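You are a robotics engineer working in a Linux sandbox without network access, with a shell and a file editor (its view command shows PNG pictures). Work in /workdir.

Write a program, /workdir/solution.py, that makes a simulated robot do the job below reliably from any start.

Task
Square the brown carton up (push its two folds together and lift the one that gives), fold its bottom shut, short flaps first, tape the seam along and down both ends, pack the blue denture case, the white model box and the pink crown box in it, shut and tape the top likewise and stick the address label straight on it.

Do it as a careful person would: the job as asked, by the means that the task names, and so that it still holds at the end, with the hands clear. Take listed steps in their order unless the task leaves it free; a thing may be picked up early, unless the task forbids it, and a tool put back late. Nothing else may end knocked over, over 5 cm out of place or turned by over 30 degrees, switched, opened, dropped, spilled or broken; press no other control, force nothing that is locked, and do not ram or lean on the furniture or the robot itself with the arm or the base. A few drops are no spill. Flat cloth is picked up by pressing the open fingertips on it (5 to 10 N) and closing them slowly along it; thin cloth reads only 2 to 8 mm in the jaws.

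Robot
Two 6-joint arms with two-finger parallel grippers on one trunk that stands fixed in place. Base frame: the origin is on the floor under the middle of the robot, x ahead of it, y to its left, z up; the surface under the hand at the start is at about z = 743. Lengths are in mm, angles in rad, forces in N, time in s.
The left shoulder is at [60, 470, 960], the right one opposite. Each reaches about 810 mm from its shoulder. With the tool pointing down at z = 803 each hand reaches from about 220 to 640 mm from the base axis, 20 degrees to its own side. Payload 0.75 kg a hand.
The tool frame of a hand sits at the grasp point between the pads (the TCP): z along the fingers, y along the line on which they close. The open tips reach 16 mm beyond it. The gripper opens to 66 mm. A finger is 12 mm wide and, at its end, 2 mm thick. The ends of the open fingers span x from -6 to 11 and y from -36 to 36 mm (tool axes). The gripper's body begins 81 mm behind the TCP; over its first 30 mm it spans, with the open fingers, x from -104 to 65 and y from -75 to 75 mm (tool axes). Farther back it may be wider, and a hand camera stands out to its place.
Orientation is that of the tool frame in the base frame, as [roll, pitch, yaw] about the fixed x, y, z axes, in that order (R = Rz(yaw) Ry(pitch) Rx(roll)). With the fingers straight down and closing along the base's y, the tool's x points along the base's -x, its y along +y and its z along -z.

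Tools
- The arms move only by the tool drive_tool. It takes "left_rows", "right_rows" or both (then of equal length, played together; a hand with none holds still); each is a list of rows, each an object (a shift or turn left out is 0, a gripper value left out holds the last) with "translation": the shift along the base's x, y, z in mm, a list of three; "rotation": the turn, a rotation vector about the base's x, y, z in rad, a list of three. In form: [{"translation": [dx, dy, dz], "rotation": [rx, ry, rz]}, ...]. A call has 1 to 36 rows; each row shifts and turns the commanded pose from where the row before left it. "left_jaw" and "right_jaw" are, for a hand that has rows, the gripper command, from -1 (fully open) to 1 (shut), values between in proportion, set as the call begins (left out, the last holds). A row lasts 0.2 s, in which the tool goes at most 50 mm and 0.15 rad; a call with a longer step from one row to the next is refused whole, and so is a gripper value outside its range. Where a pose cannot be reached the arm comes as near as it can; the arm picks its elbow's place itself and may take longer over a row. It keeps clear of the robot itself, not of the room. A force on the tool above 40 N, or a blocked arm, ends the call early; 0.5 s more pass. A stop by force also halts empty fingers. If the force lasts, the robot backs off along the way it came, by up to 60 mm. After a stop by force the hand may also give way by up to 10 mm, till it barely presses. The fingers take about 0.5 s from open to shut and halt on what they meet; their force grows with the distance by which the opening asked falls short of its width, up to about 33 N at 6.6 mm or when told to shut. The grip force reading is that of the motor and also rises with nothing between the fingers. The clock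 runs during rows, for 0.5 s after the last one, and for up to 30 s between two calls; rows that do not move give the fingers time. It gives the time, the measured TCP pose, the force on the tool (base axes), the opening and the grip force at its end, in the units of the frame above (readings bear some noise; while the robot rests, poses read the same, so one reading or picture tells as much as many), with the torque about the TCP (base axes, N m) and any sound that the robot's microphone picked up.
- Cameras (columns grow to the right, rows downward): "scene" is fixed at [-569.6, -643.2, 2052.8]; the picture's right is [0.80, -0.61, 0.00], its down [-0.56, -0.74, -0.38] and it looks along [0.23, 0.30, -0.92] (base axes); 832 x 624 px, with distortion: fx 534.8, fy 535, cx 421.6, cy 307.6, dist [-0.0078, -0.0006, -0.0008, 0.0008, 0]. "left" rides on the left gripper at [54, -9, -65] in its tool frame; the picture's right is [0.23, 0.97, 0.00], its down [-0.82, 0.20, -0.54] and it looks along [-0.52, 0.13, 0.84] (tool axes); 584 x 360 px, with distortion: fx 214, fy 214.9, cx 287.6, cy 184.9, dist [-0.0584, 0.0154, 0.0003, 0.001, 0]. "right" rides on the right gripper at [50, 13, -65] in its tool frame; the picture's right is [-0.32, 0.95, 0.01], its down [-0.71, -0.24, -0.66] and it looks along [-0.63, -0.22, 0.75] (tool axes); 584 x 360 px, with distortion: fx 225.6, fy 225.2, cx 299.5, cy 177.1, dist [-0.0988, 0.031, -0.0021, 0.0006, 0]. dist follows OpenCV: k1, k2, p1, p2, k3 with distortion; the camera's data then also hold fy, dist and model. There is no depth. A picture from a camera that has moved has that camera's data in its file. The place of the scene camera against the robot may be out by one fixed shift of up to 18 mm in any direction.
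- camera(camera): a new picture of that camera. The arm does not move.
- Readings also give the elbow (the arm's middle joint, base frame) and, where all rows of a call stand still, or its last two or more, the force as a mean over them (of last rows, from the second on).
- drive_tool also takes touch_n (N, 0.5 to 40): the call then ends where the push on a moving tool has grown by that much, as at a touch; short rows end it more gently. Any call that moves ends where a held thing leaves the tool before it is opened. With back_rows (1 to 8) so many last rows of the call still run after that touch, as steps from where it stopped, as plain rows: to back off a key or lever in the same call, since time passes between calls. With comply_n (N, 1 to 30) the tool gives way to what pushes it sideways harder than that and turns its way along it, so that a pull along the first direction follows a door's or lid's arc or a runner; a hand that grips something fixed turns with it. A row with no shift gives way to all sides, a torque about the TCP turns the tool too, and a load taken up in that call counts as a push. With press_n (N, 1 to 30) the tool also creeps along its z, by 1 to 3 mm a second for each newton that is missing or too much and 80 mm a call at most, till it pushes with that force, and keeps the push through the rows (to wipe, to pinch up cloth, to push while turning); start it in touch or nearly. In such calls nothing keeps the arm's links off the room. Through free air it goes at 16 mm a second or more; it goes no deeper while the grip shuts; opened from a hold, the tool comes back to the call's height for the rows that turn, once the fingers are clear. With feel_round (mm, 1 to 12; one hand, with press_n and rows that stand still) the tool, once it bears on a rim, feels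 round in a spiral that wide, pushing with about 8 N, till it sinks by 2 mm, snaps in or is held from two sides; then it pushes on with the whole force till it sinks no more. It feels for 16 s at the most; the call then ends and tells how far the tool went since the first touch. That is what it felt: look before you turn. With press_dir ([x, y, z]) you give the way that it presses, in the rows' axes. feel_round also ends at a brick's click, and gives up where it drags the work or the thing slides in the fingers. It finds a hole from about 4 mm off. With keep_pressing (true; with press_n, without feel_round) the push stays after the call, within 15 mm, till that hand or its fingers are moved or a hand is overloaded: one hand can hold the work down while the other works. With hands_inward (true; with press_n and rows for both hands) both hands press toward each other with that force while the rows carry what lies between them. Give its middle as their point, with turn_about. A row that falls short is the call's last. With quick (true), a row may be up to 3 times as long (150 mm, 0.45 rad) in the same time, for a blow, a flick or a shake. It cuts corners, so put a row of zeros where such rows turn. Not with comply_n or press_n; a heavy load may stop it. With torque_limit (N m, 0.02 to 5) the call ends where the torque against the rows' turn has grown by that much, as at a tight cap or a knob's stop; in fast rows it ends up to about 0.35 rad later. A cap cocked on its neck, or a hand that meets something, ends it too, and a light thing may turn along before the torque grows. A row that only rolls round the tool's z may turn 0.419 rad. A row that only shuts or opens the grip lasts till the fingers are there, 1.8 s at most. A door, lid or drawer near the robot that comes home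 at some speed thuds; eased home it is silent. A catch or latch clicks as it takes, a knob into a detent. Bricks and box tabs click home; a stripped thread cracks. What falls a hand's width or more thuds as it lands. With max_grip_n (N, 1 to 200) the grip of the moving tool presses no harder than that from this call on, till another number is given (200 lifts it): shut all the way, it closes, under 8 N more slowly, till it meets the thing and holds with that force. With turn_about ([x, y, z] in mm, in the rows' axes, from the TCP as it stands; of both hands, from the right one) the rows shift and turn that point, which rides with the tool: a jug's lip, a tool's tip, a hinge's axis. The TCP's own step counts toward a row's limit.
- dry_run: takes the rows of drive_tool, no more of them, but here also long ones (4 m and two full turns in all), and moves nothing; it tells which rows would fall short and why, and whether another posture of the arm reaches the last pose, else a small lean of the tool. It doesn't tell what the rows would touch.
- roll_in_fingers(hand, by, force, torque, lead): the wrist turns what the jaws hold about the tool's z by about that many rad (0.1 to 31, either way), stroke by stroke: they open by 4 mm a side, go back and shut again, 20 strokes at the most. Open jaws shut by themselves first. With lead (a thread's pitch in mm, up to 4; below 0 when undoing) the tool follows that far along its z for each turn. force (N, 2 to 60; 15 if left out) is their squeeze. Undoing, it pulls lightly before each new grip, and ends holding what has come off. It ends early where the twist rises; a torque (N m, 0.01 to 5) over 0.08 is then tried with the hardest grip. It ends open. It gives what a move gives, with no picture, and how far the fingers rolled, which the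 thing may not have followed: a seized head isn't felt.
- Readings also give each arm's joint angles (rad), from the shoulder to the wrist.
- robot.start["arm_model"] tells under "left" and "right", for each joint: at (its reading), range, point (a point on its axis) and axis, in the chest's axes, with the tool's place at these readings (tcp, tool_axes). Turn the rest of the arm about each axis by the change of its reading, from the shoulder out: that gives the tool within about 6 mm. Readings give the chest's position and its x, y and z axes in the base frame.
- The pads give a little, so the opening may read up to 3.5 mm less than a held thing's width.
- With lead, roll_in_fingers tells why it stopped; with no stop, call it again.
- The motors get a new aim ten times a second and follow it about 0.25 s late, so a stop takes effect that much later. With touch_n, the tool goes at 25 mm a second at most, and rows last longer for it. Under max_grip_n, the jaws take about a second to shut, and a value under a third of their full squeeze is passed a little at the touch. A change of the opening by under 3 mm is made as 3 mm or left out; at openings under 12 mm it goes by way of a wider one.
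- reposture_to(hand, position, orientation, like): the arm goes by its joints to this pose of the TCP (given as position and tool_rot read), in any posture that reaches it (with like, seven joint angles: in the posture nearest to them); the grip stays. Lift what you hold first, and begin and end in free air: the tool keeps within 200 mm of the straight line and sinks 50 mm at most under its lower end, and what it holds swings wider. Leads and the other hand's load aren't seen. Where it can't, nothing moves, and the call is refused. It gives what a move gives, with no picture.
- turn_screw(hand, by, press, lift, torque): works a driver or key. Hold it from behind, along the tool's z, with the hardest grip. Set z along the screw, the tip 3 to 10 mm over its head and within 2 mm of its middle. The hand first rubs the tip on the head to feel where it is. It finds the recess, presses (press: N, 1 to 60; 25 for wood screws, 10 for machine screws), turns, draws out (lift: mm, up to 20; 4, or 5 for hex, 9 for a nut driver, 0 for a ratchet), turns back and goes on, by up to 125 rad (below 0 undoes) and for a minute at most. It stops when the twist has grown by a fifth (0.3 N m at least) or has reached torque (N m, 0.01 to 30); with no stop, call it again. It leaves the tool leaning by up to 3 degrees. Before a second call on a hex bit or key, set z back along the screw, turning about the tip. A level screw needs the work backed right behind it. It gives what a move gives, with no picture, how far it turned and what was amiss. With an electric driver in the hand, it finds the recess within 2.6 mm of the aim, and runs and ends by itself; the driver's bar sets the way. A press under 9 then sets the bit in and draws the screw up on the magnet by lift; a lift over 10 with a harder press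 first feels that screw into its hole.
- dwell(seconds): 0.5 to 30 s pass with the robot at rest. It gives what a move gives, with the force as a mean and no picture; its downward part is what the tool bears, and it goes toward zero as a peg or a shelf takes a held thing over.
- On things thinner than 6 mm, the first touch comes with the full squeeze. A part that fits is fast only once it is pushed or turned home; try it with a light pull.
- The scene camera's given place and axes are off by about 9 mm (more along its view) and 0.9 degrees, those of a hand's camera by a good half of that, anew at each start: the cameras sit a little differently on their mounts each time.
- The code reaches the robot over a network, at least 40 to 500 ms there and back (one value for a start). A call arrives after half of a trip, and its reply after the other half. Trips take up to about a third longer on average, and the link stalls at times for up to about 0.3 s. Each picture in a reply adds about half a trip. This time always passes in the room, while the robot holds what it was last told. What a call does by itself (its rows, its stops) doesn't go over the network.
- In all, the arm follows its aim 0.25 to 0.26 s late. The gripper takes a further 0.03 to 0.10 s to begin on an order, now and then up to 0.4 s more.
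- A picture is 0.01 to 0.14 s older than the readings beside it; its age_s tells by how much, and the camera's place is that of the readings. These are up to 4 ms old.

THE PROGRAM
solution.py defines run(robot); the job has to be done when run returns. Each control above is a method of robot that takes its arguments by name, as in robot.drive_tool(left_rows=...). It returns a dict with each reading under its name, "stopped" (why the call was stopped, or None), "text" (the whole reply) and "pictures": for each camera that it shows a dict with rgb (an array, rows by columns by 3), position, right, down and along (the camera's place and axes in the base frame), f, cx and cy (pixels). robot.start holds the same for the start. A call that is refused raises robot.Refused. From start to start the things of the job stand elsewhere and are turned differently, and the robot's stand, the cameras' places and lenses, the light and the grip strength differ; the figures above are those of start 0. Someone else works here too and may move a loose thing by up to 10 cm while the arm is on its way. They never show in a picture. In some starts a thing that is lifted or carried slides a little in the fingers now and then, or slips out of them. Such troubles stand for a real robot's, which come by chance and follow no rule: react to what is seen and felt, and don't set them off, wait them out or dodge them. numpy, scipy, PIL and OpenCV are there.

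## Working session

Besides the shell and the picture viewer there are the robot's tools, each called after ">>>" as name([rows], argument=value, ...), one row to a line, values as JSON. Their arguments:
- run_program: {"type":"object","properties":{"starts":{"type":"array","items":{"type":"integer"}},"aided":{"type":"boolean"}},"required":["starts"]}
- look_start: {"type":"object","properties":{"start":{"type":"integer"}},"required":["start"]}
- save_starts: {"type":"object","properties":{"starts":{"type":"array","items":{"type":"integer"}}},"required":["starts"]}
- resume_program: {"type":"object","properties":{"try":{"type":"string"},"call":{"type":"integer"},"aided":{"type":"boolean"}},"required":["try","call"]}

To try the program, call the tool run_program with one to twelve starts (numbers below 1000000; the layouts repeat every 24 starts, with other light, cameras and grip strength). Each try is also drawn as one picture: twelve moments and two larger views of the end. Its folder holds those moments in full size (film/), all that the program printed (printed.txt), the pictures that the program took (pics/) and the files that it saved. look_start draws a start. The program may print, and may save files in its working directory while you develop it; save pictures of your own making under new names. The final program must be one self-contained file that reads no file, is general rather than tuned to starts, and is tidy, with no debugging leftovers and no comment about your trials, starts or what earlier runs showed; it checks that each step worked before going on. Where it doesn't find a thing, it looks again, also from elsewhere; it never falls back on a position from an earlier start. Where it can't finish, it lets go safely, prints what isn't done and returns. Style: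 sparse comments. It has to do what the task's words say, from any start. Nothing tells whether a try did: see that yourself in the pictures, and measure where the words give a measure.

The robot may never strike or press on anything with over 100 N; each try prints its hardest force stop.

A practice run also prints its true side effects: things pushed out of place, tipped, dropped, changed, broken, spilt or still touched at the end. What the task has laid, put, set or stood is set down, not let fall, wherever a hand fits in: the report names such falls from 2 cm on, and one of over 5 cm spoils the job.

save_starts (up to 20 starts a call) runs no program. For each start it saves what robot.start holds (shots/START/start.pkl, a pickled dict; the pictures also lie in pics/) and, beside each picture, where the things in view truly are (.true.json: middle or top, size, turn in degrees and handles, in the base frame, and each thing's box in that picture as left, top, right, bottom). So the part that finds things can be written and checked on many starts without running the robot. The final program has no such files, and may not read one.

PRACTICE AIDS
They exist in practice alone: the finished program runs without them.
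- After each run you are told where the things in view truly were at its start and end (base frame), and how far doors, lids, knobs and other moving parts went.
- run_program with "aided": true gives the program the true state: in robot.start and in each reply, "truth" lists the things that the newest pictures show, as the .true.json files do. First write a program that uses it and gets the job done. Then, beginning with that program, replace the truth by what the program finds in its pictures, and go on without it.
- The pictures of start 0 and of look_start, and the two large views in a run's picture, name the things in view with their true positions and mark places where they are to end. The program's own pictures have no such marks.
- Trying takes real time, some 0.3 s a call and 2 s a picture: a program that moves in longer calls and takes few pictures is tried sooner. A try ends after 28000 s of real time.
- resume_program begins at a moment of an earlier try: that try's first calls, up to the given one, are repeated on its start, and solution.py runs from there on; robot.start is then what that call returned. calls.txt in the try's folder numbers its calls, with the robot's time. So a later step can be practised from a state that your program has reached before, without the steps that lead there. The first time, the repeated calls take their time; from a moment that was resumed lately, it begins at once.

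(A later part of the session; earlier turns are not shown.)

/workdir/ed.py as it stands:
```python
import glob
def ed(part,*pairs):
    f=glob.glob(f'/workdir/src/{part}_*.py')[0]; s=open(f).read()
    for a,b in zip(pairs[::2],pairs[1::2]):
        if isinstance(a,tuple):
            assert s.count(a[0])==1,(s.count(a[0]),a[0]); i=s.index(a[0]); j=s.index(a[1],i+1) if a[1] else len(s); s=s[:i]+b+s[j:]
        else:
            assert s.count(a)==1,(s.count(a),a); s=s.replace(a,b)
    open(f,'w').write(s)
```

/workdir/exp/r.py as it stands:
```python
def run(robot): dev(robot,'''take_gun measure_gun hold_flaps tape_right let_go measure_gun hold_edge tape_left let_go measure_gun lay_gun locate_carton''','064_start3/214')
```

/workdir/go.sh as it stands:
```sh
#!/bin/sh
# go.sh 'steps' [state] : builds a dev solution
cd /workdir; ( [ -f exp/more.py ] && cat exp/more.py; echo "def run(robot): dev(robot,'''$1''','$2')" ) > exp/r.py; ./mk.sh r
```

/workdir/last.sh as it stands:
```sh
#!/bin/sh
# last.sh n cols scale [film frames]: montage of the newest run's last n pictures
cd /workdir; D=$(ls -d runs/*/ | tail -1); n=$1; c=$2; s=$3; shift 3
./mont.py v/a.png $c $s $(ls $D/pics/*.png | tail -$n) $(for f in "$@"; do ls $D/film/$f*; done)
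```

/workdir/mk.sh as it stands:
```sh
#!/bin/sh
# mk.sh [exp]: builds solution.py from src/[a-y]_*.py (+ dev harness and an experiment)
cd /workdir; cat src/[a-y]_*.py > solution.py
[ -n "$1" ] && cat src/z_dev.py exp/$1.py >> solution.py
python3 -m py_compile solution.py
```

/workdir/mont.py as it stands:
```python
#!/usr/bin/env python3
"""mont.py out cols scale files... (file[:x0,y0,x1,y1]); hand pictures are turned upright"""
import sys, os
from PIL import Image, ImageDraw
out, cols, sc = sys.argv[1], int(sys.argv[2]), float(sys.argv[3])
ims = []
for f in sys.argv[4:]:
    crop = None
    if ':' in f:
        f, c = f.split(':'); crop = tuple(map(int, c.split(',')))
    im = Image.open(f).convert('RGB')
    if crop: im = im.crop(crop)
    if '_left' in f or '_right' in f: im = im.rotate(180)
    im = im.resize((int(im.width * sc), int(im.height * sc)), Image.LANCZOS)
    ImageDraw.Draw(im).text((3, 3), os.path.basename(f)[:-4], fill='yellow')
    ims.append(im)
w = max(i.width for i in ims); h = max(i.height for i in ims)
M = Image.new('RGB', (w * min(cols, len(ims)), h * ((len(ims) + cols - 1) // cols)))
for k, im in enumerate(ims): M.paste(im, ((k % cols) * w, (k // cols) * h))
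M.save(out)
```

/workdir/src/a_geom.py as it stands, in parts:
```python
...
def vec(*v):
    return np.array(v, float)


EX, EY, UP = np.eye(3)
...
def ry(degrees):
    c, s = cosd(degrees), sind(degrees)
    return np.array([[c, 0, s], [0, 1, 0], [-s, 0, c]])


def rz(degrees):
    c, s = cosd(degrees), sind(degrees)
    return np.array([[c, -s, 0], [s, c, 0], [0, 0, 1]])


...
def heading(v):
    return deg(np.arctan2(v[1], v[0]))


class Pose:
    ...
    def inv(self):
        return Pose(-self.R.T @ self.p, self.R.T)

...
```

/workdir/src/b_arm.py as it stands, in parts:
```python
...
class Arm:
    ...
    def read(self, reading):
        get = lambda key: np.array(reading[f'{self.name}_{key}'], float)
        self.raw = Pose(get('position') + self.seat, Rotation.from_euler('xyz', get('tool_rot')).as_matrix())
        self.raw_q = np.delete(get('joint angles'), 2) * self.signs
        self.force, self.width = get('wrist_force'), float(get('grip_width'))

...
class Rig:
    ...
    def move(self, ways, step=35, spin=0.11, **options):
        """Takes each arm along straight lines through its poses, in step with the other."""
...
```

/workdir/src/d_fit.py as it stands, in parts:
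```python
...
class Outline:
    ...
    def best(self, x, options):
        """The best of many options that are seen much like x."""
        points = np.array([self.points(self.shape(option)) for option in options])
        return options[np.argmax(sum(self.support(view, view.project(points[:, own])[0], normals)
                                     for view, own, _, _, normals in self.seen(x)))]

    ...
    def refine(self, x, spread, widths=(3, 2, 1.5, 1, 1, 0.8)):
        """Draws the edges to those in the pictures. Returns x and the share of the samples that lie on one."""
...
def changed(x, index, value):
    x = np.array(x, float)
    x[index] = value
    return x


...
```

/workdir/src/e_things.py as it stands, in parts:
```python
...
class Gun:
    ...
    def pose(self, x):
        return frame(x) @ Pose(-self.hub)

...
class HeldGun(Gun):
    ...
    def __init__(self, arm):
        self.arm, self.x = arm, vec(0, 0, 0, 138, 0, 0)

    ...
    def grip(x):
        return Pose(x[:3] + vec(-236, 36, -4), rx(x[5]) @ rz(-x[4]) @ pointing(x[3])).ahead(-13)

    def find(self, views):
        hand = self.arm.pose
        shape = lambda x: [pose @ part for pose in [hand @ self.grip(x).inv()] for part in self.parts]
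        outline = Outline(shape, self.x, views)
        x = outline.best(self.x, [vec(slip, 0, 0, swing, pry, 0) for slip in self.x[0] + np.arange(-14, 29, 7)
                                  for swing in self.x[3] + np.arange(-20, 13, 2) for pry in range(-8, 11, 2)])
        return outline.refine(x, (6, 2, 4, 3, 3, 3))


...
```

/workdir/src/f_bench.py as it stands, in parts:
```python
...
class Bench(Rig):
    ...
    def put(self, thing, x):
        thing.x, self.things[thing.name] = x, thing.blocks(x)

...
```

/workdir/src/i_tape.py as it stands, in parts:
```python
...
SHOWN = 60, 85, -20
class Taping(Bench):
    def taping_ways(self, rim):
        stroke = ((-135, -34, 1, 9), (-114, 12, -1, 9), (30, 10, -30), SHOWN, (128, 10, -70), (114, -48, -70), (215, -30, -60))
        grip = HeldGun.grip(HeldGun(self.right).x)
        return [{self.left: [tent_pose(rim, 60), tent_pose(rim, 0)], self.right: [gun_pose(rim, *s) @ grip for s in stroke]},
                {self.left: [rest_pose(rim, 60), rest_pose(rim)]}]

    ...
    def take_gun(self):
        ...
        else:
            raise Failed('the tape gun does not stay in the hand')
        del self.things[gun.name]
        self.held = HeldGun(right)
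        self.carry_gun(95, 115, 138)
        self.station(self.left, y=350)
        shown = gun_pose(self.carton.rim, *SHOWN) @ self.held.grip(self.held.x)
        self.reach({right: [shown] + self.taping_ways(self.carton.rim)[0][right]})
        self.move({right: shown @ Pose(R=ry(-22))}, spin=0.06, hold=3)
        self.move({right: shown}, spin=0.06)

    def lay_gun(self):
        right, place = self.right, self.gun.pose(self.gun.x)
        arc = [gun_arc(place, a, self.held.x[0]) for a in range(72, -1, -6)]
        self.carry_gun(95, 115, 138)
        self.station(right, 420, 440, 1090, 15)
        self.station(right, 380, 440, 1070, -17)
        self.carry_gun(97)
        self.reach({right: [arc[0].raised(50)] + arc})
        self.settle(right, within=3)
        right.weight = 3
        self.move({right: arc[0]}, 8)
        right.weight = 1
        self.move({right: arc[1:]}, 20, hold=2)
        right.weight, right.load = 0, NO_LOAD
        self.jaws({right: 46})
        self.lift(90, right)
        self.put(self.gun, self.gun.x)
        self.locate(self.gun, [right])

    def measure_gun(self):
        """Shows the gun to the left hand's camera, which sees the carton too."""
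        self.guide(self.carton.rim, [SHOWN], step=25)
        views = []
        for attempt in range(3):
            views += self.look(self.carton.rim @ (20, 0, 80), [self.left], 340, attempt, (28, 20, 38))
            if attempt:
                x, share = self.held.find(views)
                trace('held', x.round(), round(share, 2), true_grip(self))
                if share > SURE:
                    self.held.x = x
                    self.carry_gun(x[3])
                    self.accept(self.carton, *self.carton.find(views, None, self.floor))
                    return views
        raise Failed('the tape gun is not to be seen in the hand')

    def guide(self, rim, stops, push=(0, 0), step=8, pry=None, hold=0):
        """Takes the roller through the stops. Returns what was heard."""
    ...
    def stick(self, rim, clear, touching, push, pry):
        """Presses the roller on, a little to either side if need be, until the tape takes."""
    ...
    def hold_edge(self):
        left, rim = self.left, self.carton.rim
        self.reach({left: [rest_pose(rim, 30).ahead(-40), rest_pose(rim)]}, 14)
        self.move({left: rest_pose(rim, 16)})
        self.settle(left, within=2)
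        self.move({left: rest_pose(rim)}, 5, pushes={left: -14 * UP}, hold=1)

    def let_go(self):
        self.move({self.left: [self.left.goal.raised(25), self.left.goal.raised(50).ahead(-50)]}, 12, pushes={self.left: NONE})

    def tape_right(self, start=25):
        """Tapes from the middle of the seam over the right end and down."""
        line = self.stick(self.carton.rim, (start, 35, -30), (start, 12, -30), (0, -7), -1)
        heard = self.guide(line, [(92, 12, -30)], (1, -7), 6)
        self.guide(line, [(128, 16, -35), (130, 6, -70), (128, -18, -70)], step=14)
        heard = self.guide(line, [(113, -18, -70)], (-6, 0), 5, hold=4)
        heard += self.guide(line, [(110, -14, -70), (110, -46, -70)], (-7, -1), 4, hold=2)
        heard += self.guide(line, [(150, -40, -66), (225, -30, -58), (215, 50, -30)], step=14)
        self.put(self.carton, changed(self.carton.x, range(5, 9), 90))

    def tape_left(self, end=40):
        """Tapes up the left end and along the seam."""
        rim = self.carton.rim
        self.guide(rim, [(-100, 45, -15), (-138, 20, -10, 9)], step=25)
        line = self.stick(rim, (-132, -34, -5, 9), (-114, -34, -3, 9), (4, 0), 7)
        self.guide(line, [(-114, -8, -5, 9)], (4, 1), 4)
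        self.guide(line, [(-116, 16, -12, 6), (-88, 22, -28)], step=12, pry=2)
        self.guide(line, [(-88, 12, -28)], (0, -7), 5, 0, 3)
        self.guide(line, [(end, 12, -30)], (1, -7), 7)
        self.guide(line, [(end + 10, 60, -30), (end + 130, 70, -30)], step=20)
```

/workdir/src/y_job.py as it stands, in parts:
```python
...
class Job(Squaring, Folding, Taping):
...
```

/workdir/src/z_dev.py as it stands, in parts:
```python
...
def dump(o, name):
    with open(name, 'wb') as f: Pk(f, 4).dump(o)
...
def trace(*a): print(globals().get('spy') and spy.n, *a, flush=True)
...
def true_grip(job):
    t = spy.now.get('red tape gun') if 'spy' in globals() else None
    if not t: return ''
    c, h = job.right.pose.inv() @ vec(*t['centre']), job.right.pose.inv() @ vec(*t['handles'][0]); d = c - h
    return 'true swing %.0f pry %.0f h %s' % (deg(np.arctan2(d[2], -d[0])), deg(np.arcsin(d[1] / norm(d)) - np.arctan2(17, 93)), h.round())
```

```bash
cd /workdir; awk -F'[# ]' '$2>=251' runs/066_start3/log.txt; ./last.sh 0 3 1 09 10 11 2>&1 | tail -1; ls runs/066_start3/film runs/066_start3/pics | head -40
```

```text
#251 hold_flaps:1544 L tip -67,-0,59 lag -1,0,1 push 0,0,0 F -0,1,1 w66
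#252 hold_flaps:1545 L tip -68,-1,21 lag 0,1,2 push 0,0,-8 F -1,1,10 w65
#253 hold_flaps:1546 L tip -68,-1,7 lag 1,1,-1 push 0,0,-14 F -1,0,18 w35
#254 guide:1525 R tip 110,1,258 lag -0,-0,0 push 0,0,0 F -5,7,1 w22
#255    heard: rip
#255 guide:1525 R tip 110,0,233 lag -0,1,2 push 0,0,-7 F -3,4,4 w22
#256    heard: rip, rip
#256 guide:1525 R tip 179,1,232 lag -2,-0,3 push 1,0,-7 F -3,5,2 w22
#257 guide:1525 R tip 338,-0,95 lag -1,1,3 push 0,0,0 F 2,-1,-2 w22
#258 guide:1525 R tip 312,-1,94 lag 9,1,4 push -6,-0,0 F 8,4,-6 w23
#259    heard: snap, rip
#259 guide:1525 R tip 311,0,65 lag 8,0,5 push -7,0,-1 F 7,-0,1 w23
#260    heard: snap
#260 guide:1525 R tip 302,1,274 lag -2,-0,-1 push 0,0,0 F 2,2,-8 w23
#261 let_go:1556 L tip -94,-1,98 lag -3,1,-2 push 0,0,0 F -1,-0,-5 w36
#262 guide:1525 R tip 106,2,318 lag -1,-1,2 push 0,0,0 F 5,-4,-11 w22
#263 look:1109 L tip -176,-59,226 lag -3,-1,-10 push 0,0,0 F 6,3,4 w66
#266 look:1109 L tip -105,-162,224 lag -4,-1,-8 push 0,0,0 F -9,2,-4 w66
#269 hold_edge:1550 L tip -28,-81,72 lag -3,0,-12 push 0,0,0 F 2,-1,4 w14
#270 hold_edge:1551 L tip -10,-53,35 lag -3,-1,-12 push 0,0,0 F -10,0,1 w14
#271 hold_edge:1552 L tip -11,-56,24 lag -2,2,-2 push 0,0,0 F 3,-2,3 w14
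#272 hold_edge:1552 L tip -13,-55,20 lag 0,0,3 push 0,0,0 F 3,-1,3 w14
#273 hold_edge:1552 L tip -15,-54,19 lag 2,-0,3 push 0,0,0 F -9,-0,-0 w14
#274 hold_edge:1553 L tip -14,-52,8 lag 1,-2,-2 push 0,0,-14 F 3,-0,16 w14
#275 guide:1525 R tip -133,-37,257 lag -1,-0,1 push 0,0,0 F 1,0,-2 w22
#276 guide:1525 R tip -147,-36,203 lag -2,-1,-0 push 0,0,0 F 0,-0,-1 w22
#277 guide:1525 R tip -134,-31,205 lag -5,-6,-2 push 4,-0,0 F 9,-6,-10 w23
#278 guide:1525 R tip -150,-37,198 lag 1,-0,5 push 0,0,0 F -15,6,0 w22
#279 stick:1535 R tip -149,-37,202 lag -0,-0,1 push 0,0,0 F -13,7,-0 w22
#280 guide:1525 R tip -132,-29,208 lag -7,-8,-6 push 5,-0,0 F 9,-5,-10 w23
#281 guide:1525 R tip -150,-29,201 lag 1,0,2 push 0,0,0 F -16,6,0 w22
#282 stick:1535 R tip -148,-29,204 lag -1,0,-1 push 0,0,0 F 1,0,-8 w22
#283 guide:1525 R tip -133,-21,207 lag -6,-8,-4 push 5,-0,0 F 10,-6,-10 w22
#284 guide:1525 R tip -149,-44,198 lag 0,-1,5 push 0,0,0 F -14,6,-0 w22
#285 stick:1535 R tip -148,-45,204 lag -1,-0,-1 push 0,0,0 F -1,1,-7 w22
#286 guide:1525 R tip -133,-38,208 lag -6,-7,-5 push 5,-0,0 F 1,-2,-6 w22
#287 guide:1525 R tip -148,-21,201 lag -1,-1,2 push 0,0,0 F -12,4,-1 w22
#288 stick:1535 R tip -149,-22,203 lag 0,-1,0 push 0,0,0 F -13,7,0 w22
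#289 guide:1525 R tip -130,-12,209 lag -9,-10,-6 push 5,-0,0 F 11,-6,-10 w22
#290 guide:1525 R tip -149,-50,200 lag -0,-2,3 push 0,0,0 F -14,6,1 w22
#291 stick:1535 R tip -149,-52,200 lag -0,0,3 push 0,0,0 F -1,2,-7 w22
#292 stick:1535 R tip -150,-52,207 lag 1,-0,-4 push 0,0,0 F -2,1,-7 w22
#293 stick:1535 R tip -148,-52,203 lag -1,-1,-0 push 0,0,0 F -4,3,-1 w22
#294 guide:1525 R tip -133,-46,210 lag -6,-6,-8 push 5,-0,0 F 7,-5,-10 w22
runs/066_start3/film:
00_292s.png
01_309s.png
02_326s.png
03_363s.png
04_383s.png
05_405s.png
06_428s.png
07_452s.png
08_476s.png
09_533s.png
10_562s.png
11_577s.png

runs/066_start3/pics:
253_right.json
253_right.png
258_right.json
258_right.png
262_right.json
262_right.png
265_right.json
265_right.png
269_right.json
269_right.png
287_left.json
287_left.png
290_left.json
290_left.png
308_left.json
308_left.png
312_left.json
312_left.png
```

```bash
cd /workdir && cat > exp/more.py <<'E'
def roller(s, tag=''):
    spy.camera(camera='left'); spy.camera(camera='right'); t=spy.T['red tape gun']; rim=s.carton.rim; spy.now=spy.T
    g=s.right.pose@s.held.grip(changed(s.held.x,4,0)).inv(); c,h=g.inv()@vec(*t['centre']),g.inv()@vec(*t['handles'][0])
    a=heading(c-h)-heading((93,17)); p=c+rz(a)@vec(143,-53,0); p[2]=c[2]+(c-h)[2]*143/93; u=rim.R.T@g.R@rz(a)@EX
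    trace(tag,repr(s.heard),'roller',(rim.inv()@(g@p)).round(),'pry %.0f nose %.0f'%(a,heading((-u[2],u[0]))),'lag',(rim.R.T@s.right.lag).round(),'w',s.right.width,'wall',(rim.inv()@vec(*spy.T['brown carton left wall']['centre'])).round())
def wall(s):
    rim=s.carton.rim
    s.guide(rim, [(-100, 45, -15), (-138, 20, -10, 9)], step=25)
    s.guide(rim, [(-132, -25, -5, 9)]); roller(s)
    for pry,nose,f in ((4,-3,2),(7,-3,4),(10,-3,5),(13,-3,6),(16,-3,7)):
        s.guide(rim, [(-114, -25, nose, 9)],(f,0),6,pry,4); roller(s,(pry,f))
        if s.heard: break
    spy.camera(camera='scene')
Job.wall=wall
E
./go.sh wall 066_start3/274
```

```text
(no output)
```

>>> resume_program(try="066_start3", call=274, aided=true)

```text
start 3: the program ran to its end; ended at 563 s after 20 calls; force stops 0; side effects: wj carton front bottom is still touched; wj gun is still touched; picture: runs/067_start3/film.png
truly, at the start (base frame, mm): brown carton middle [384.0, -32.0, 743.0], turned -72.0 degrees; blue denture case middle [373.0, 136.0, 761.0], turned 132.0 degrees; brown carton inside top [347.0, -44.0, 815.0], turned -72.0 degrees; white model box middle [559.0, 181.0, 765.0], turned -59.0 degrees; pink crown box middle [458.0, 172.0, 754.0], turned 147.0 degrees; address label middle [696.0, 163.0, 816.0], turned -87.0 degrees; brown carton back bottom flap middle [351.0, -190.0, 752.0], turned to 0.0 degrees (shut 90.0, open 0.0); brown carton front bottom flap middle [307.0, -57.0, 743.0], turned to 0.0 degrees (shut 90.0, open 0.0); brown carton left bottom flap middle [301.0, -28.0, 749.0], turned to 0.0 degrees (shut 90.0, open 0.0); brown carton back wall middle [428.0, -164.0, 752.0], turned to 178.0 degrees (shut 90.0, open 0.0); brown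 carton left wall middle [375.0, -3.0, 749.0], turned to 2.0 degrees (shut 90.0, open 0.0); brown carton right bottom flap middle [365.0, -217.0, 745.0], turned to -0.0 degrees (shut 90.0, open 0.0); brown carton left top flap middle [448.0, 21.0, 749.0], turned to 0.0 degrees (shut 90.0, open 0.0); brown carton right wall middle [438.0, -193.0, 745.0], turned to 2.0 degrees (shut 90.0, open 0.0); brown carton back top flap middle [506.0, -139.0, 752.0], turned to 0.0 degrees (shut 90.0, open 0.0); brown carton front top flap middle [461.0, -6.0, 743.0], turned to 0.0 degrees (shut 90.0, open 0.0)
truly, at the end (base frame, mm): brown carton middle [301.0, -111.0, 858.0], turned -79.0 degrees; blue denture case middle [373.0, 136.0, 761.0], turned 132.0 degrees; brown carton inside top [371.0, -97.0, 897.0], turned -79.0 degrees; white model box middle [559.0, 181.0, 765.0], turned -59.0 degrees; pink crown box middle [458.0, 172.0, 754.0], turned 147.0 degrees; address label middle [696.0, 163.0, 816.0], turned -87.0 degrees; brown carton front bottom flap middle [336.0, -104.0, 903.0], turned to 90.2 degrees (shut 90.0, open 0.0); brown carton back bottom flap middle [407.0, -90.0, 903.0], turned to 90.2 degrees (shut 90.0, open 0.0); brown carton left wall middle [352.0, 3.0, 858.0], turned to 89.8 degrees (shut 90.0, open 0.0); brown carton right bottom flap middle [385.0, -162.0, 899.0], turned to 89.9 degrees (shut 90.0, open 0.0); red tape gun middle [309.0, 58.0, 1019.0], turned 139.0 degrees; brown carton front top flap middle [301.0, -111.0, 776.0], turned to 0.6 degrees (shut 90.0, open 0.0); brown carton back wall middle [442.0, -83.0, 858.0], turned to 90.2 degrees (shut 90.0, open 0.0); brown carton right wall middle [392.0, -197.0, 858.0], turned to 89.8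 degrees (shut 90.0, open 0.0); brown carton right top flap middle [392.0, -197.0, 780.0], turned to -0.0 degrees (shut 90.0, open 0.0); blue felt cone middle [282.0, -459.0, 757.0], turned 76.0 degrees
truly, parts that move: brown carton back bottom flap turns from 90 (shut) to 0 (open) degrees: 0 at the start, 0 to 90.3 on the way, 90.2 at the end; brown carton front bottom flap turns from 90 (shut) to 0 (open) degrees: 0 at the start, 0 to 90.2 on the way, 90.2 at the end; brown carton left bottom flap turns from 90 (shut) to 0 (open) degrees: 0 at the start, 0 to 90 on the way, 89.9 at the end; brown carton back wall turns from 90 (shut) to 0 (open) degrees: 178 at the start, 90.1 to 178 on the way, 90.2 at the end; brown carton left wall turns from 90 (shut) to 0 (open) degrees: 2 at the start, 2 to 89.9 on the way, 89.8 at the end; brown carton right bottom flap turns from 90 (shut) to 0 (open) degrees: -0 at the start, -0 to 90 on the way, 89.9 at the end; brown carton left top flap turns from 90 (shut) to 0 (open) degrees: 0 at the start, 0 to 0 on the way, 0 at the end; brown carton right wall turns from 90 (shut) to 0 (open) degrees: 2 at the start, 2 to 89.9 on the way, 89.8 at the end
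278  '' roller [-134.  -22.  -29.] pry -2 nose -5 lag [-1. -1. -0.] w 21.8 wall [-105.    1.  -45.]
281 (4, 2) '' roller [-118.  -24.  -28.] pry 2 nose -3 lag [ 0.  1. -2.] w 21.8 wall [-105.    1.  -45.]
284 (7, 4) '' roller [-117.  -22.  -28.] pry 5 nose -3 lag [-2. -2. -3.] w 22.4 wall [-105.    1.  -45.]
287 (10, 5) '' roller [-116.  -22.  -27.] pry 7 nose -2 lag [-1. -4. -4.] w 23.4 wall [-105.    1.  -45.]
290 (13, 6) '' roller [-117.  -27.  -29.] pry 11 nose -3 lag [-4. -7. -4.] w 25.1 wall [-105.    1.  -45.]
293 (16, 7) '' roller [-108.  -27.  -30.] pry 13 nose -2 lag [-7. -9. -4.] w 26.1 wall [-94.   2. -45.]
294 == wall cpu 1
```

```bash
cd /workdir && ./mont.py v/a.png 2 1 runs/066_start3/pics/308_left.png runs/066_start3/pics/312_left.png $(ls runs/067_start3/pics/*left.png | tail -1) $(ls runs/067_start3/pics/*right.png | tail -1)
```

```text
(no output)
```

View /workdir/v/a.png

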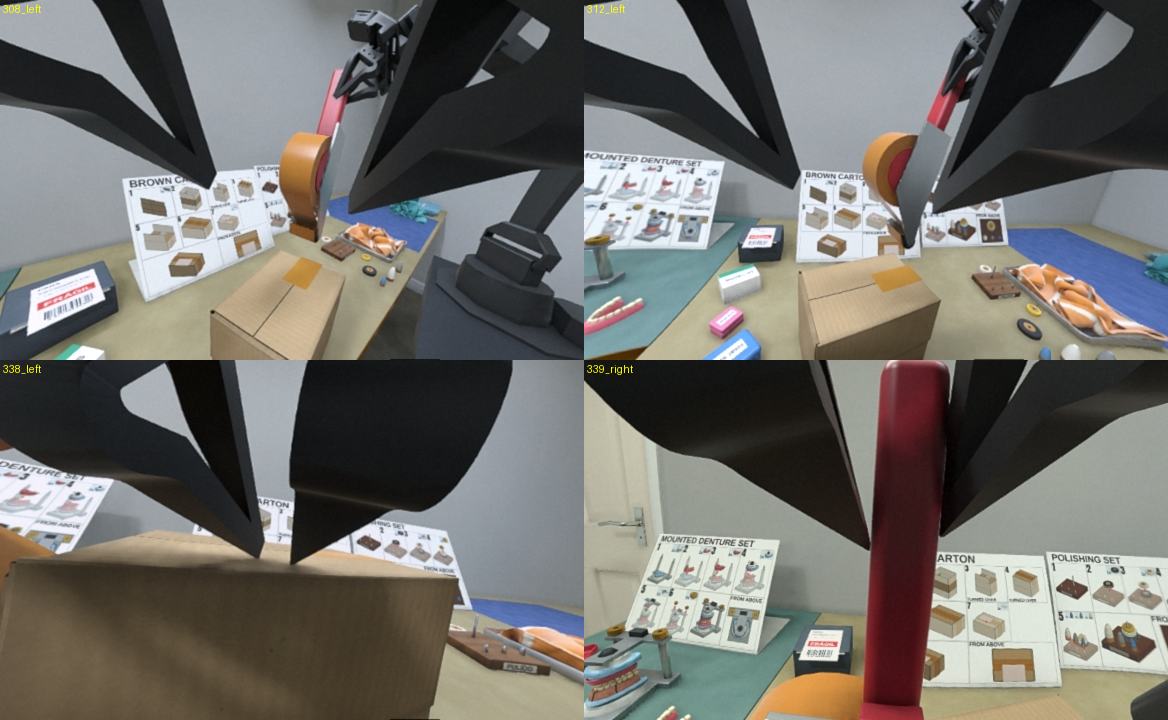

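```bash
cd /workdir && python3 - <<'E'
s=open('exp/more.py').read()
s=s[:s.index('def wall')].replace("'w',s.right.width,","true_grip(s)[5:],")
s+='''
def wall(s):
    rim=s.carton.rim
    for st,wait in (((60,85,-20),0),((-100,45,-15),0),((-138,20,-10),0),((-138,20,-10,9),0),((-138,20,-10,9),25),((60,85,-20,9),0),((60,85,-20,30),10),((60,85,-20,45),10),((60,85,-20,20),0),((60,85,-20,10),0),((60,85,-20,0),0),((60,85,-20,-10),0)):
        s.guide(rim,[st],step=25,hold=wait); roller(s,st)
Job.wall=wall
'''
open('exp/more.py','w').write(s)
E
./go.sh wall 066_start3/274
```

```text
(no output)
```

>>> resume_program(try="066_start3", call=274, aided=true)

```text
start 3: the program ran to its end; ended at 579 s after 36 calls; force stops 0; side effects: wj carton front bottom is still touched; wj gun is still touched; picture: runs/068_start3/film.png
truly, at the start (base frame, mm): brown carton middle [384.0, -32.0, 743.0], turned -72.0 degrees; blue denture case middle [373.0, 136.0, 761.0], turned 132.0 degrees; brown carton inside top [347.0, -44.0, 815.0], turned -72.0 degrees; white model box middle [559.0, 181.0, 765.0], turned -59.0 degrees; pink crown box middle [458.0, 172.0, 754.0], turned 147.0 degrees; address label middle [696.0, 163.0, 816.0], turned -87.0 degrees; brown carton back bottom flap middle [351.0, -190.0, 752.0], turned to 0.0 degrees (shut 90.0, open 0.0); brown carton front bottom flap middle [307.0, -57.0, 743.0], turned to 0.0 degrees (shut 90.0, open 0.0); brown carton left bottom flap middle [301.0, -28.0, 749.0], turned to 0.0 degrees (shut 90.0, open 0.0); brown carton back wall middle [428.0, -164.0, 752.0], turned to 178.0 degrees (shut 90.0, open 0.0); brown carton left wall middle [375.0, -3.0, 749.0], turned to 2.0 degrees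 (shut 90.0, open 0.0); brown carton right bottom flap middle [365.0, -217.0, 745.0], turned to -0.0 degrees (shut 90.0, open 0.0); brown carton left top flap middle [448.0, 21.0, 749.0], turned to 0.0 degrees (shut 90.0, open 0.0); brown carton right wall middle [438.0, -193.0, 745.0], turned to 2.0 degrees (shut 90.0, open 0.0); brown carton back top flap middle [506.0, -139.0, 752.0], turned to 0.0 degrees (shut 90.0, open 0.0); brown carton front top flap middle [461.0, -6.0, 743.0], turned to 0.0 degrees (shut 90.0, open 0.0)
truly, at the end (base frame, mm): brown carton middle [300.0, -101.0, 858.0], turned -78.0 degrees; brown carton inside top [370.0, -86.0, 897.0], turned -78.0 degrees; white model box middle [559.0, 181.0, 765.0], turned -59.0 degrees; address label middle [696.0, 163.0, 816.0], turned -87.0 degrees; brown carton front bottom flap middle [335.0, -93.0, 903.0], turned to 90.2 degrees (shut 90.0, open 0.0); brown carton back bottom flap middle [405.0, -78.0, 903.0], turned to 90.1 degrees (shut 90.0, open 0.0); brown carton right bottom flap middle [384.0, -150.0, 899.0], turned to 89.8 degrees (shut 90.0, open 0.0); red tape gun middle [385.0, -141.0, 1146.0], turned 154.0 degrees; brown carton front top flap middle [300.0, -101.0, 776.0], turned to 0.5 degrees (shut 90.0, open 0.0); brown carton back wall middle [440.0, -70.0, 858.0], turned to 90.1 degrees (shut 90.0, open 0.0); brown carton right wall middle [392.0, -185.0, 858.0], turned to 89.9 degrees (shut 90.0, open 0.0); brown carton right top flap middle [391.0, -185.0, 780.0], turned to -0.0 degrees (shut 90.0, open 0.0); blue felt cone middle [282.0, -459.0, 757.0], turned 76.0 degrees
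truly, parts that move: brown carton back bottom flap turns from 90 (shut) to 0 (open) degrees: 0 at the start, 0 to 90.2 on the way, 90.1 at the end; brown carton front bottom flap turns from 90 (shut) to 0 (open) degrees: 0 at the start, 0 to 90.2 on the way, 90.2 at the end; brown carton left bottom flap turns from 90 (shut) to 0 (open) degrees: 0 at the start, 0 to 89.9 on the way, 89.9 at the end; brown carton back wall turns from 90 (shut) to 0 (open) degrees: 178 at the start, 90.1 to 178 on the way, 90.1 at the end; brown carton left wall turns from 90 (shut) to 0 (open) degrees: 2 at the start, 2 to 2 on the way, 2 at the end; brown carton right bottom flap turns from 90 (shut) to 0 (open) degrees: -0 at the start, -0 to 89.9 on the way, 89.8 at the end; brown carton left top flap turns from 90 (shut) to 0 (open) degrees: 0 at the start, 0 to 0 on the way, 0 at the end; brown carton right wall turns from 90 (shut) to 0 (open) degrees: 2 at the start, 2 to 89.9 on the way, 89.9 at the end
277 (60, 85, -20) '' roller [74. -2. 81.] pry -6 nose -15 lag [-1. -1.  1.] swing 129 pry -6 h [ 2.  4. 19.] wall [-105.    1.  -45.]
280 (-100, 45, -15) '' roller [-89.  -4.  43.] pry -5 nose -11 lag [-1.  1.  1.] swing 128 pry -5 h [ 3.  3. 17.] wall [-105.    1.  -45.]
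283 (-138, 20, -10) 'heard: rip' roller [-122.  -15.   -6.] pry -2 nose -6 lag [-0. -0. 24.] swing 129 pry -2 h [ 4.  2. 17.] wall [-105.    1.  -45.]
286 (-138, 20, -10, 9) '' roller [-139.  -16.   12.] pry -2 nose -9 lag [3. 0. 5.] swing 131 pry -2 h [ 4.  2. 17.] wall [-105.    1.  -45.]
289 (-138, 20, -10, 9) '' roller [-139.  -16.   12.] pry -2 nose -9 lag [1. 0. 4.] swing 131 pry -2 h [ 5.  4. 18.] wall [-105.    1.  -45.]
292 (60, 85, -20, 9) 'heard: snap' roller [ 57. -14.  82.] pry -1 nose -20 lag [-2. -1.  0.] swing 132 pry -1 h [ 4.  3. 20.] wall [-105.    1.  -45.]
295 (60, 85, -20, 30) '' roller [ 52. -22.  71.] pry 0 nose -24 lag [-2. -2.  0.] swing 134 pry 0 h [ 5.  2. 20.] wall [-105.    1.  -45.]
298 (60, 85, -20, 45) '' roller [ 55. -30.  51.] pry -0 nose -28 lag [-3. -2.  2.] swing 138 pry -0 h [ 6.  2. 19.] wall [-105.    1.  -45.]
301 (60, 85, -20, 20) '' roller [ 49. -65.  62.] pry 1 nose -23 lag [-1. -2.  2.] swing 145 pry 0 h [ 6.  5. 19.] wall [-105.    1.  -45.]
304 (60, 85, -20, 10) '' roller [ 50. -68.  74.] pry 1 nose -22 lag [-1. -2.  2.] swing 145 pry -0 h [ 5.  4. 20.] wall [-105.    1.  -45.]
307 (60, 85, -20, 0) '' roller [ 53. -64.  88.] pry 0 nose -21 lag [-3. -2.  0.] swing 144 pry -0 h [ 5.  5. 19.] wall [-105.    1.  -45.]
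310 (60, 85, -20, -10) '' roller [ 52. -61.  99.] pry -0 nose -21 lag [-1. -1. -0.] swing 144 pry -1 h [ 5.  4. 20.] wall [-105.    1.  -45.]
310 == wall cpu 1
```

```bash
cd /workdir; python3 - <<'E'
s=open('exp/more.py').read()
s=s[:s.index('def wall')].replace(",'wall',(rim.inv()@vec(*spy.T['brown carton left wall']['centre'])).round()","").replace("true_grip(s)[5:]","true_grip(s)[5:14]")
s+='''
def wall(s):
    rim=s.carton.rim
    def g(*a,**k): s.guide(rim,*a,**k); roller(s,a[0][-1])
    s.stick(rim, (25, 35, -30), (25, 12, -30), (0, -7), -1)
    g([(94, 12, -30)], (1, -7), 6)
    g([(126, 16, -35), (128, 6, -82), (126, -16, -82)], step=14, pry=-4)
    g([(116, -16, -82)], (-3, 0), 5, pry=-5, hold=3)
    g([(115, -16, -82)], (-5, 0), 5, pry=-6, hold=3)
    g([(114, -30, -82)], (-6, 0), 4)
    g([(114, -42, -82)], (-6, 0), 4)
    g([(114, -54, -82)], (-6, 0), 4)
    g([(150, -45, -76), (225, -35, -68), (215, 50, -30)], step=14)
    s.let_go()
    g([(60,85,-20,45)],step=25,hold=3); g([SHOWN],step=25)
    s.measure_gun(); s.hold_edge(); rim=s.carton.rim
    dump((s, spy.n, spy.T), '%d.pkl' % spy.n); trace('saved')
    g([(-100, 50, -28), (-138, 20, -25)], step=25)
    g([(-138, -10, -15),(-132, -34, -6)], step=15)
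    for pry,nose,f in ((4,-4,2),(7,-4,4),(10,-4,5),(12,-4,6)):
        g([(-114, -34, nose)],(f,0),6,pry,4)
        if s.heard: break
    g([(-124, -12, -14),(-114,18,-28),(-88,22,-28)], step=12,pry=2)
    g([(-88, 12, -28)], (0, -7), 5, 0, 3)
    g([(40, 12, -30)], (1, -7), 7)
    g([(50, 60, -30), (170, 70, -30)], step=20)
    s.let_go(); s.measure_gun(); spy.camera(camera='scene')
Job.wall=wall
'''
open('exp/more.py','w').write(s)
E
./go.sh 'wall lay_gun locate_carton' 066_start3/253
```

```text
(no output)
```

>>> resume_program(try="066_start3", call=253, aided=true)

```text
start 3: the program ran to its end; ended at 557 s after 43 calls; force stops 0; side effects: wj gun is still touched; picture: runs/069_start3/film.png
truly, at the start (base frame, mm): brown carton middle [384.0, -32.0, 743.0], turned -72.0 degrees; blue denture case middle [373.0, 136.0, 761.0], turned 132.0 degrees; brown carton inside top [347.0, -44.0, 815.0], turned -72.0 degrees; white model box middle [559.0, 181.0, 765.0], turned -59.0 degrees; pink crown box middle [458.0, 172.0, 754.0], turned 147.0 degrees; address label middle [696.0, 163.0, 816.0], turned -87.0 degrees; brown carton back bottom flap middle [351.0, -190.0, 752.0], turned to 0.0 degrees (shut 90.0, open 0.0); brown carton front bottom flap middle [307.0, -57.0, 743.0], turned to 0.0 degrees (shut 90.0, open 0.0); brown carton left bottom flap middle [301.0, -28.0, 749.0], turned to 0.0 degrees (shut 90.0, open 0.0); brown carton back wall middle [428.0, -164.0, 752.0], turned to 178.0 degrees (shut 90.0, open 0.0); brown carton left wall middle [375.0, -3.0, 749.0], turned to 2.0 degrees (shut 90.0, open 0.0); brown carton right bottom flap middle [365.0, -217.0, 745.0], turned to -0.0 degrees (shut 90.0,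 open 0.0); brown carton left top flap middle [448.0, 21.0, 749.0], turned to 0.0 degrees (shut 90.0, open 0.0); brown carton right wall middle [438.0, -193.0, 745.0], turned to 2.0 degrees (shut 90.0, open 0.0); brown carton back top flap middle [506.0, -139.0, 752.0], turned to 0.0 degrees (shut 90.0, open 0.0); brown carton front top flap middle [461.0, -6.0, 743.0], turned to 0.0 degrees (shut 90.0, open 0.0)
truly, at the end (base frame, mm): brown carton middle [300.0, -100.0, 858.0], turned -77.0 degrees; brown carton inside top [370.0, -84.0, 897.0], turned -77.0 degrees; white model box middle [559.0, 181.0, 765.0], turned -59.0 degrees; address label middle [696.0, 163.0, 816.0], turned -87.0 degrees; red tape gun middle [350.0, -143.0, 1149.0], turned 145.0 degrees; brown carton left bottom flap middle [355.0, -20.0, 899.0], turned to 90.0 degrees (shut 90.0, open 0.0); brown carton left wall middle [348.0, 15.0, 858.0], turned to 89.9 degrees (shut 90.0, open 0.0); brown carton back bottom flap middle [405.0, -77.0, 903.0], turned to 90.3 degrees (shut 90.0, open 0.0); brown carton front bottom flap middle [334.0, -92.0, 903.0], turned to 90.2 degrees (shut 90.0, open 0.0); brown carton right bottom flap middle [384.0, -149.0, 899.0], turned to 90.0 degrees (shut 90.0, open 0.0); brown carton back wall middle [440.0, -69.0, 858.0], turned to 90.1 degrees (shut 90.0, open 0.0); brown carton right wall middle [392.0, -184.0, 858.0], turned to 89.9 degrees (shut 90.0, open 0.0); brown carton front top flap middle [300.0, -100.0, 776.0], turned to 0.7 degrees (shut 90.0, open 0.0)
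truly, parts that move: brown carton back bottom flap turns from 90 (shut) to 0 (open) degrees: 0 at the start, 0 to 90.3 on the way, 90.3 at the end; brown carton front bottom flap turns from 90 (shut) to 0 (open) degrees: 0 at the start, 0 to 90.2 on the way, 90.2 at the end; brown carton left bottom flap turns from 90 (shut) to 0 (open) degrees: 0 at the start, 0 to 90 on the way, 90 at the end; brown carton back wall turns from 90 (shut) to 0 (open) degrees: 178 at the start, 90.1 to 178 on the way, 90.1 at the end; brown carton left wall turns from 90 (shut) to 0 (open) degrees: 2 at the start, 2 to 89.9 on the way, 89.9 at the end; brown carton right bottom flap turns from 90 (shut) to 0 (open) degrees: -0 at the start, -0 to 90 on the way, 90 at the end; brown carton left top flap turns from 90 (shut) to 0 (open) degrees: 0 at the start, 0 to 0 on the way, -0 at the end; brown carton right wall turns from 90 (shut) to 0 (open) degrees: 2 at the start, 2 to 89.9 on the way, 89.9 at the end
258 (94, 12, -30) 'heard: rip, rip' roller [87. -5. 11.] pry -0 nose -31 lag [-2. -1.  3.] swing 132
261 (126, -16, -82) '' roller [119.  -2.  -8.] pry -1 nose -84 lag [-0.  0.  3.] swing 132
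264 (116, -16, -82) '' roller [111.   3. -11.] pry -2 nose -84 lag [-1. -0.  4.] swing 131
267 (115, -16, -82) 'heard: rip' roller [112.   9. -20.] pry -6 nose -81 lag [ 1. -0.  3.] swing 129
270 (114, -30, -82) 'heard: rip' roller [111.   9. -31.] pry -6 nose -81 lag [-0. -0.  0.] swing 130
273 (114, -42, -82) 'heard: rip' roller [112.  11. -45.] pry -6 nose -81 lag [-0. -1.  2.] swing 129
276 (114, -54, -82) '' roller [112.  11. -56.] pry -6 nose -81 lag [ 0. -2.  1.] swing 129
279 (215, 50, -30) 'heard: snap' roller [212.  12.  49.] pry -6 nose -30 lag [-2.  0.  1.] swing 129
283 (60, 85, -20, 45) '' roller [ 33. -70.  25.] pry 1 nose -35 lag [ 1. -1.  4.] swing 152
286 (60, 85, -20) '' roller [ 35. -83.  93.] pry 1 nose -26 lag [-1. -0.  1.] swing 152
293 held [  4.  -3.   3. 111.  -8.  -1.] 0.34 true swing 152 pry -1 h [ 4.  4. 19.]
296 held [  3.  -2.   2. 110.  -9.  -1.] 0.24 true swing 152 pry -1 h [ 4.  4. 19.]
296 FAILED wall the tape gun is not to be seen in the hand ['wall:1694', 'measure_gun:1517']
```

```bash
cd /workdir && ./last.sh 7 3 0.7
```

```text
(no output)
```

View /workdir/v/a.png

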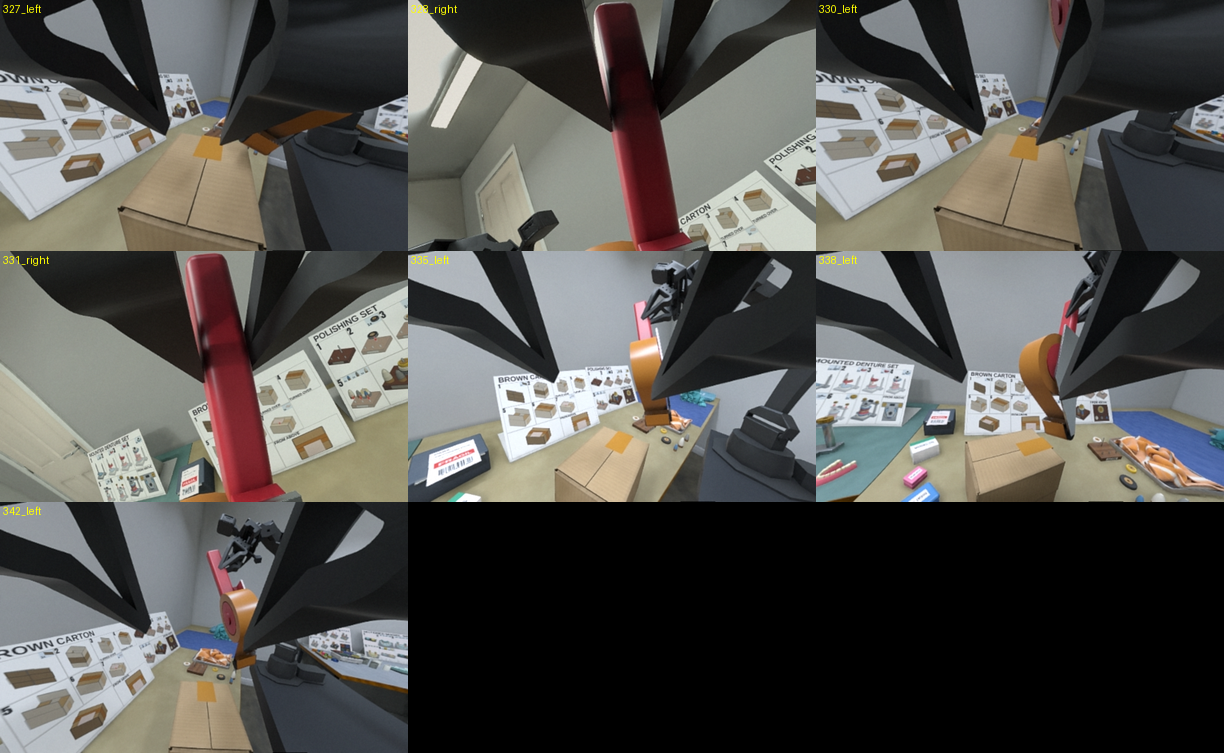

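```bash
cd /workdir && python3 - <<'E'
from ed import ed
ed('e',("        x = outline.best(self.x, [vec(slip","        return outline.refine(x, (6, 2, 4, 3, 3, 3))"),
'''        x = self.x
        for slips, swings in (((0,), np.arange(106, 165, 1.5) - x[3]), (range(-18, 25, 6), np.arange(-6, 7, 1.5))):
            x = outline.best(x, [vec(x[0] + slip, 1, 4, x[3] + swing, pry, 0)
                                 for slip in slips for swing in swings for pry in np.arange(-8, 11, 1.5)])
''',"vec(0, 0, 0, 138, 0, 0)","vec(-3, 1, 4, 138, 0, 0)")
ed('i',"self.carton.rim @ (20, 0, 80), [self.left], 340, attempt, (28, 20, 38))","self.carton.rim @ (40, 0, 135), [self.left], 370, attempt, (24, 16, 34))",
("        self.move({right: shown @ Pose(R=ry(-22))}","    def lay_gun"),'''
    def swing_gun(self):
        """Tilts the hand until the gun's weight has swung it to an angle that suits the arm."""
        if self.held.fresh:
            self.guide(self.carton.rim, [SHOWN + (26,)], step=25, hold=3)
        for more in range(22, 42, 4):
            views = self.measure_gun()
            short = 140 - self.held.x[3]
            if abs(short) < 6:
                return views
            self.guide(self.carton.rim, [(60, 120, -20, short + more * np.sign(short))], step=25, hold=3)
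        return self.measure_gun()

''',"                    self.held.x = x\n","                    self.held.x, self.held.fresh = x, False\n",
"((-135, -34, 1, 9), (-114, 12, -1, 9), (30, 10, -30), SHOWN, (128, 10, -70), (114, -48, -70), (215, -30, -60))",
"((-132, -34, -4), (-138, 20, -25), (30, 10, -30), SHOWN, (128, 10, -86), (114, -26, -88), (225, -20, -74))",
("        heard = self.guide(line, [(92, 12, -30)]","        self.put(self.carton, changed"),
'''        self.guide(line, [(94, 12, -30)], (1, -7), 6)
        self.guide(line, [(128, 16, -35), (132, 6, -82), (130, -20, -82)], step=14, pry=-3)
        line = self.stick(line @ Pose(-5 * EY), (126, -20, -82), (114, -20, -82), (-5, 0), -6)
        self.guide(line, [(114, -50, -82)], (-6, 0), 4, hold=1)
        self.guide(line, [(150, -45, -76), (225, -35, -68), (215, 50, -30)], step=14)
''',
("        self.guide(rim, [(-100, 45, -15)","        self.guide(line, [(-88, 12, -28)]"),
'''        self.guide(rim, [(-100, 50, -28), (-138, 20, -25), (-138, -10, -15)], step=25)
        line = self.stick(rim, (-132, -34, -6), (-114, -34, -4), (4.5, 0), 9)
        self.guide(line, [(-124, -12, -14), (-114, 18, -28), (-88, 22, -28)], step=12, pry=2)
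''')
ed('e',"        self.arm, self.x = arm, vec(-3, 1, 4, 138, 0, 0)","        self.arm, self.x, self.fresh = arm, vec(-3, 1, 4, 138, 0, 0), True")
s=open('exp/more.py').read()
i=s.index("    s.stick(rim, (25"); j=s.index("s.hold_edge()")
s=s[:i]+"    s.held.fresh=False; s.swing_gun(); "+s[j:]
open('exp/more.py','w').write(s)
E
./go.sh 'wall lay_gun locate_carton' 069_start3/fail
```

```text
(no output)
```

>>> resume_program(try="069_start3", call=296, aided=true)

```text
start 3: the program ran to its end; ended at 569 s after 7 calls; force stops 0; side effects: wj gun is still touched; picture: runs/070_start3/film.png
truly, at the start (base frame, mm): brown carton middle [384.0, -32.0, 743.0], turned -72.0 degrees; blue denture case middle [373.0, 136.0, 761.0], turned 132.0 degrees; brown carton inside top [347.0, -44.0, 815.0], turned -72.0 degrees; white model box middle [559.0, 181.0, 765.0], turned -59.0 degrees; pink crown box middle [458.0, 172.0, 754.0], turned 147.0 degrees; address label middle [696.0, 163.0, 816.0], turned -87.0 degrees; brown carton back bottom flap middle [351.0, -190.0, 752.0], turned to 0.0 degrees (shut 90.0, open 0.0); brown carton front bottom flap middle [307.0, -57.0, 743.0], turned to 0.0 degrees (shut 90.0, open 0.0); brown carton left bottom flap middle [301.0, -28.0, 749.0], turned to 0.0 degrees (shut 90.0, open 0.0); brown carton back wall middle [428.0, -164.0, 752.0], turned to 178.0 degrees (shut 90.0, open 0.0); brown carton left wall middle [375.0, -3.0, 749.0], turned to 2.0 degrees (shut 90.0, open 0.0); brown carton right bottom flap middle [365.0, -217.0, 745.0], turned to -0.0 degrees (shut 90.0, open 0.0); brown carton left top flap middle [448.0, 21.0, 749.0], turned to 0.0 degrees (shut 90.0, open 0.0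); brown carton right wall middle [438.0, -193.0, 745.0], turned to 2.0 degrees (shut 90.0, open 0.0); brown carton back top flap middle [506.0, -139.0, 752.0], turned to 0.0 degrees (shut 90.0, open 0.0); brown carton front top flap middle [461.0, -6.0, 743.0], turned to 0.0 degrees (shut 90.0, open 0.0)
truly, at the end (base frame, mm): brown carton middle [300.0, -100.0, 858.0], turned -77.0 degrees; brown carton inside top [370.0, -84.0, 897.0], turned -77.0 degrees; white model box middle [559.0, 181.0, 765.0], turned -59.0 degrees; pink crown box middle [458.0, 172.0, 754.0], turned 147.0 degrees; address label middle [696.0, 163.0, 816.0], turned -87.0 degrees; red tape gun middle [347.0, -143.0, 1147.0], turned 146.0 degrees; brown carton right bottom flap middle [384.0, -149.0, 899.0], turned to 90.0 degrees (shut 90.0, open 0.0); brown carton front bottom flap middle [334.0, -92.0, 903.0], turned to 90.2 degrees (shut 90.0, open 0.0); brown carton back bottom flap middle [405.0, -77.0, 903.0], turned to 90.3 degrees (shut 90.0, open 0.0); brown carton left bottom flap middle [355.0, -20.0, 899.0], turned to 90.0 degrees (shut 90.0, open 0.0); brown carton right wall middle [392.0, -184.0, 858.0], turned to 89.9 degrees (shut 90.0, open 0.0); brown carton left wall middle [348.0, 15.0, 858.0], turned to 89.9 degrees (shut 90.0, open 0.0); brown carton back wall middle [440.0, -69.0, 858.0], turned to 90.1 degrees (shut 90.0, open 0.0); brown carton front top flap middle [300.0, -100.0, 776.0], turned to 0.7 degrees (shut 90.0, open 0.0)
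truly, parts that move: brown carton back bottom flap turns from 90 (shut) to 0 (open) degrees: 0 at the start, 0 to 90.3 on the way, 90.3 at the end; brown carton front bottom flap turns from 90 (shut) to 0 (open) degrees: 0 at the start, 0 to 90.2 on the way, 90.2 at the end; brown carton left bottom flap turns from 90 (shut) to 0 (open) degrees: 0 at the start, 0 to 90 on the way, 90 at the end; brown carton back wall turns from 90 (shut) to 0 (open) degrees: 178 at the start, 90.1 to 178 on the way, 90.1 at the end; brown carton left wall turns from 90 (shut) to 0 (open) degrees: 2 at the start, 2 to 89.9 on the way, 89.9 at the end; brown carton right bottom flap turns from 90 (shut) to 0 (open) degrees: -0 at the start, -0 to 90 on the way, 90 at the end; brown carton left top flap turns from 90 (shut) to 0 (open) degrees: 0 at the start, 0 to 0 on the way, -0 at the end; brown carton right wall turns from 90 (shut) to 0 (open) degrees: 2 at the start, 2 to 89.9 on the way, 89.9 at the end
303 held [ -8.   1.   6. 151.  -0.  -0.] 0.61 true swing 152 pry -1 h [ 8.  4. 20.]
303 see carton 371 -89 741 -77 -0 80 97 27 75 0.48 C=[300, -100, 858] y-77 t90 fb=90 kb=90 lb=90 lw=89 rb=90
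303 FAILED wall the right arm does not reach [ 518. -169. 1236.] ['wall:1694', 'swing_gun:1493', 'guide:1537', 'move:408']
```

```bash
cd /workdir && ./last.sh 6 3 0.7
```

```text
(no output)
```

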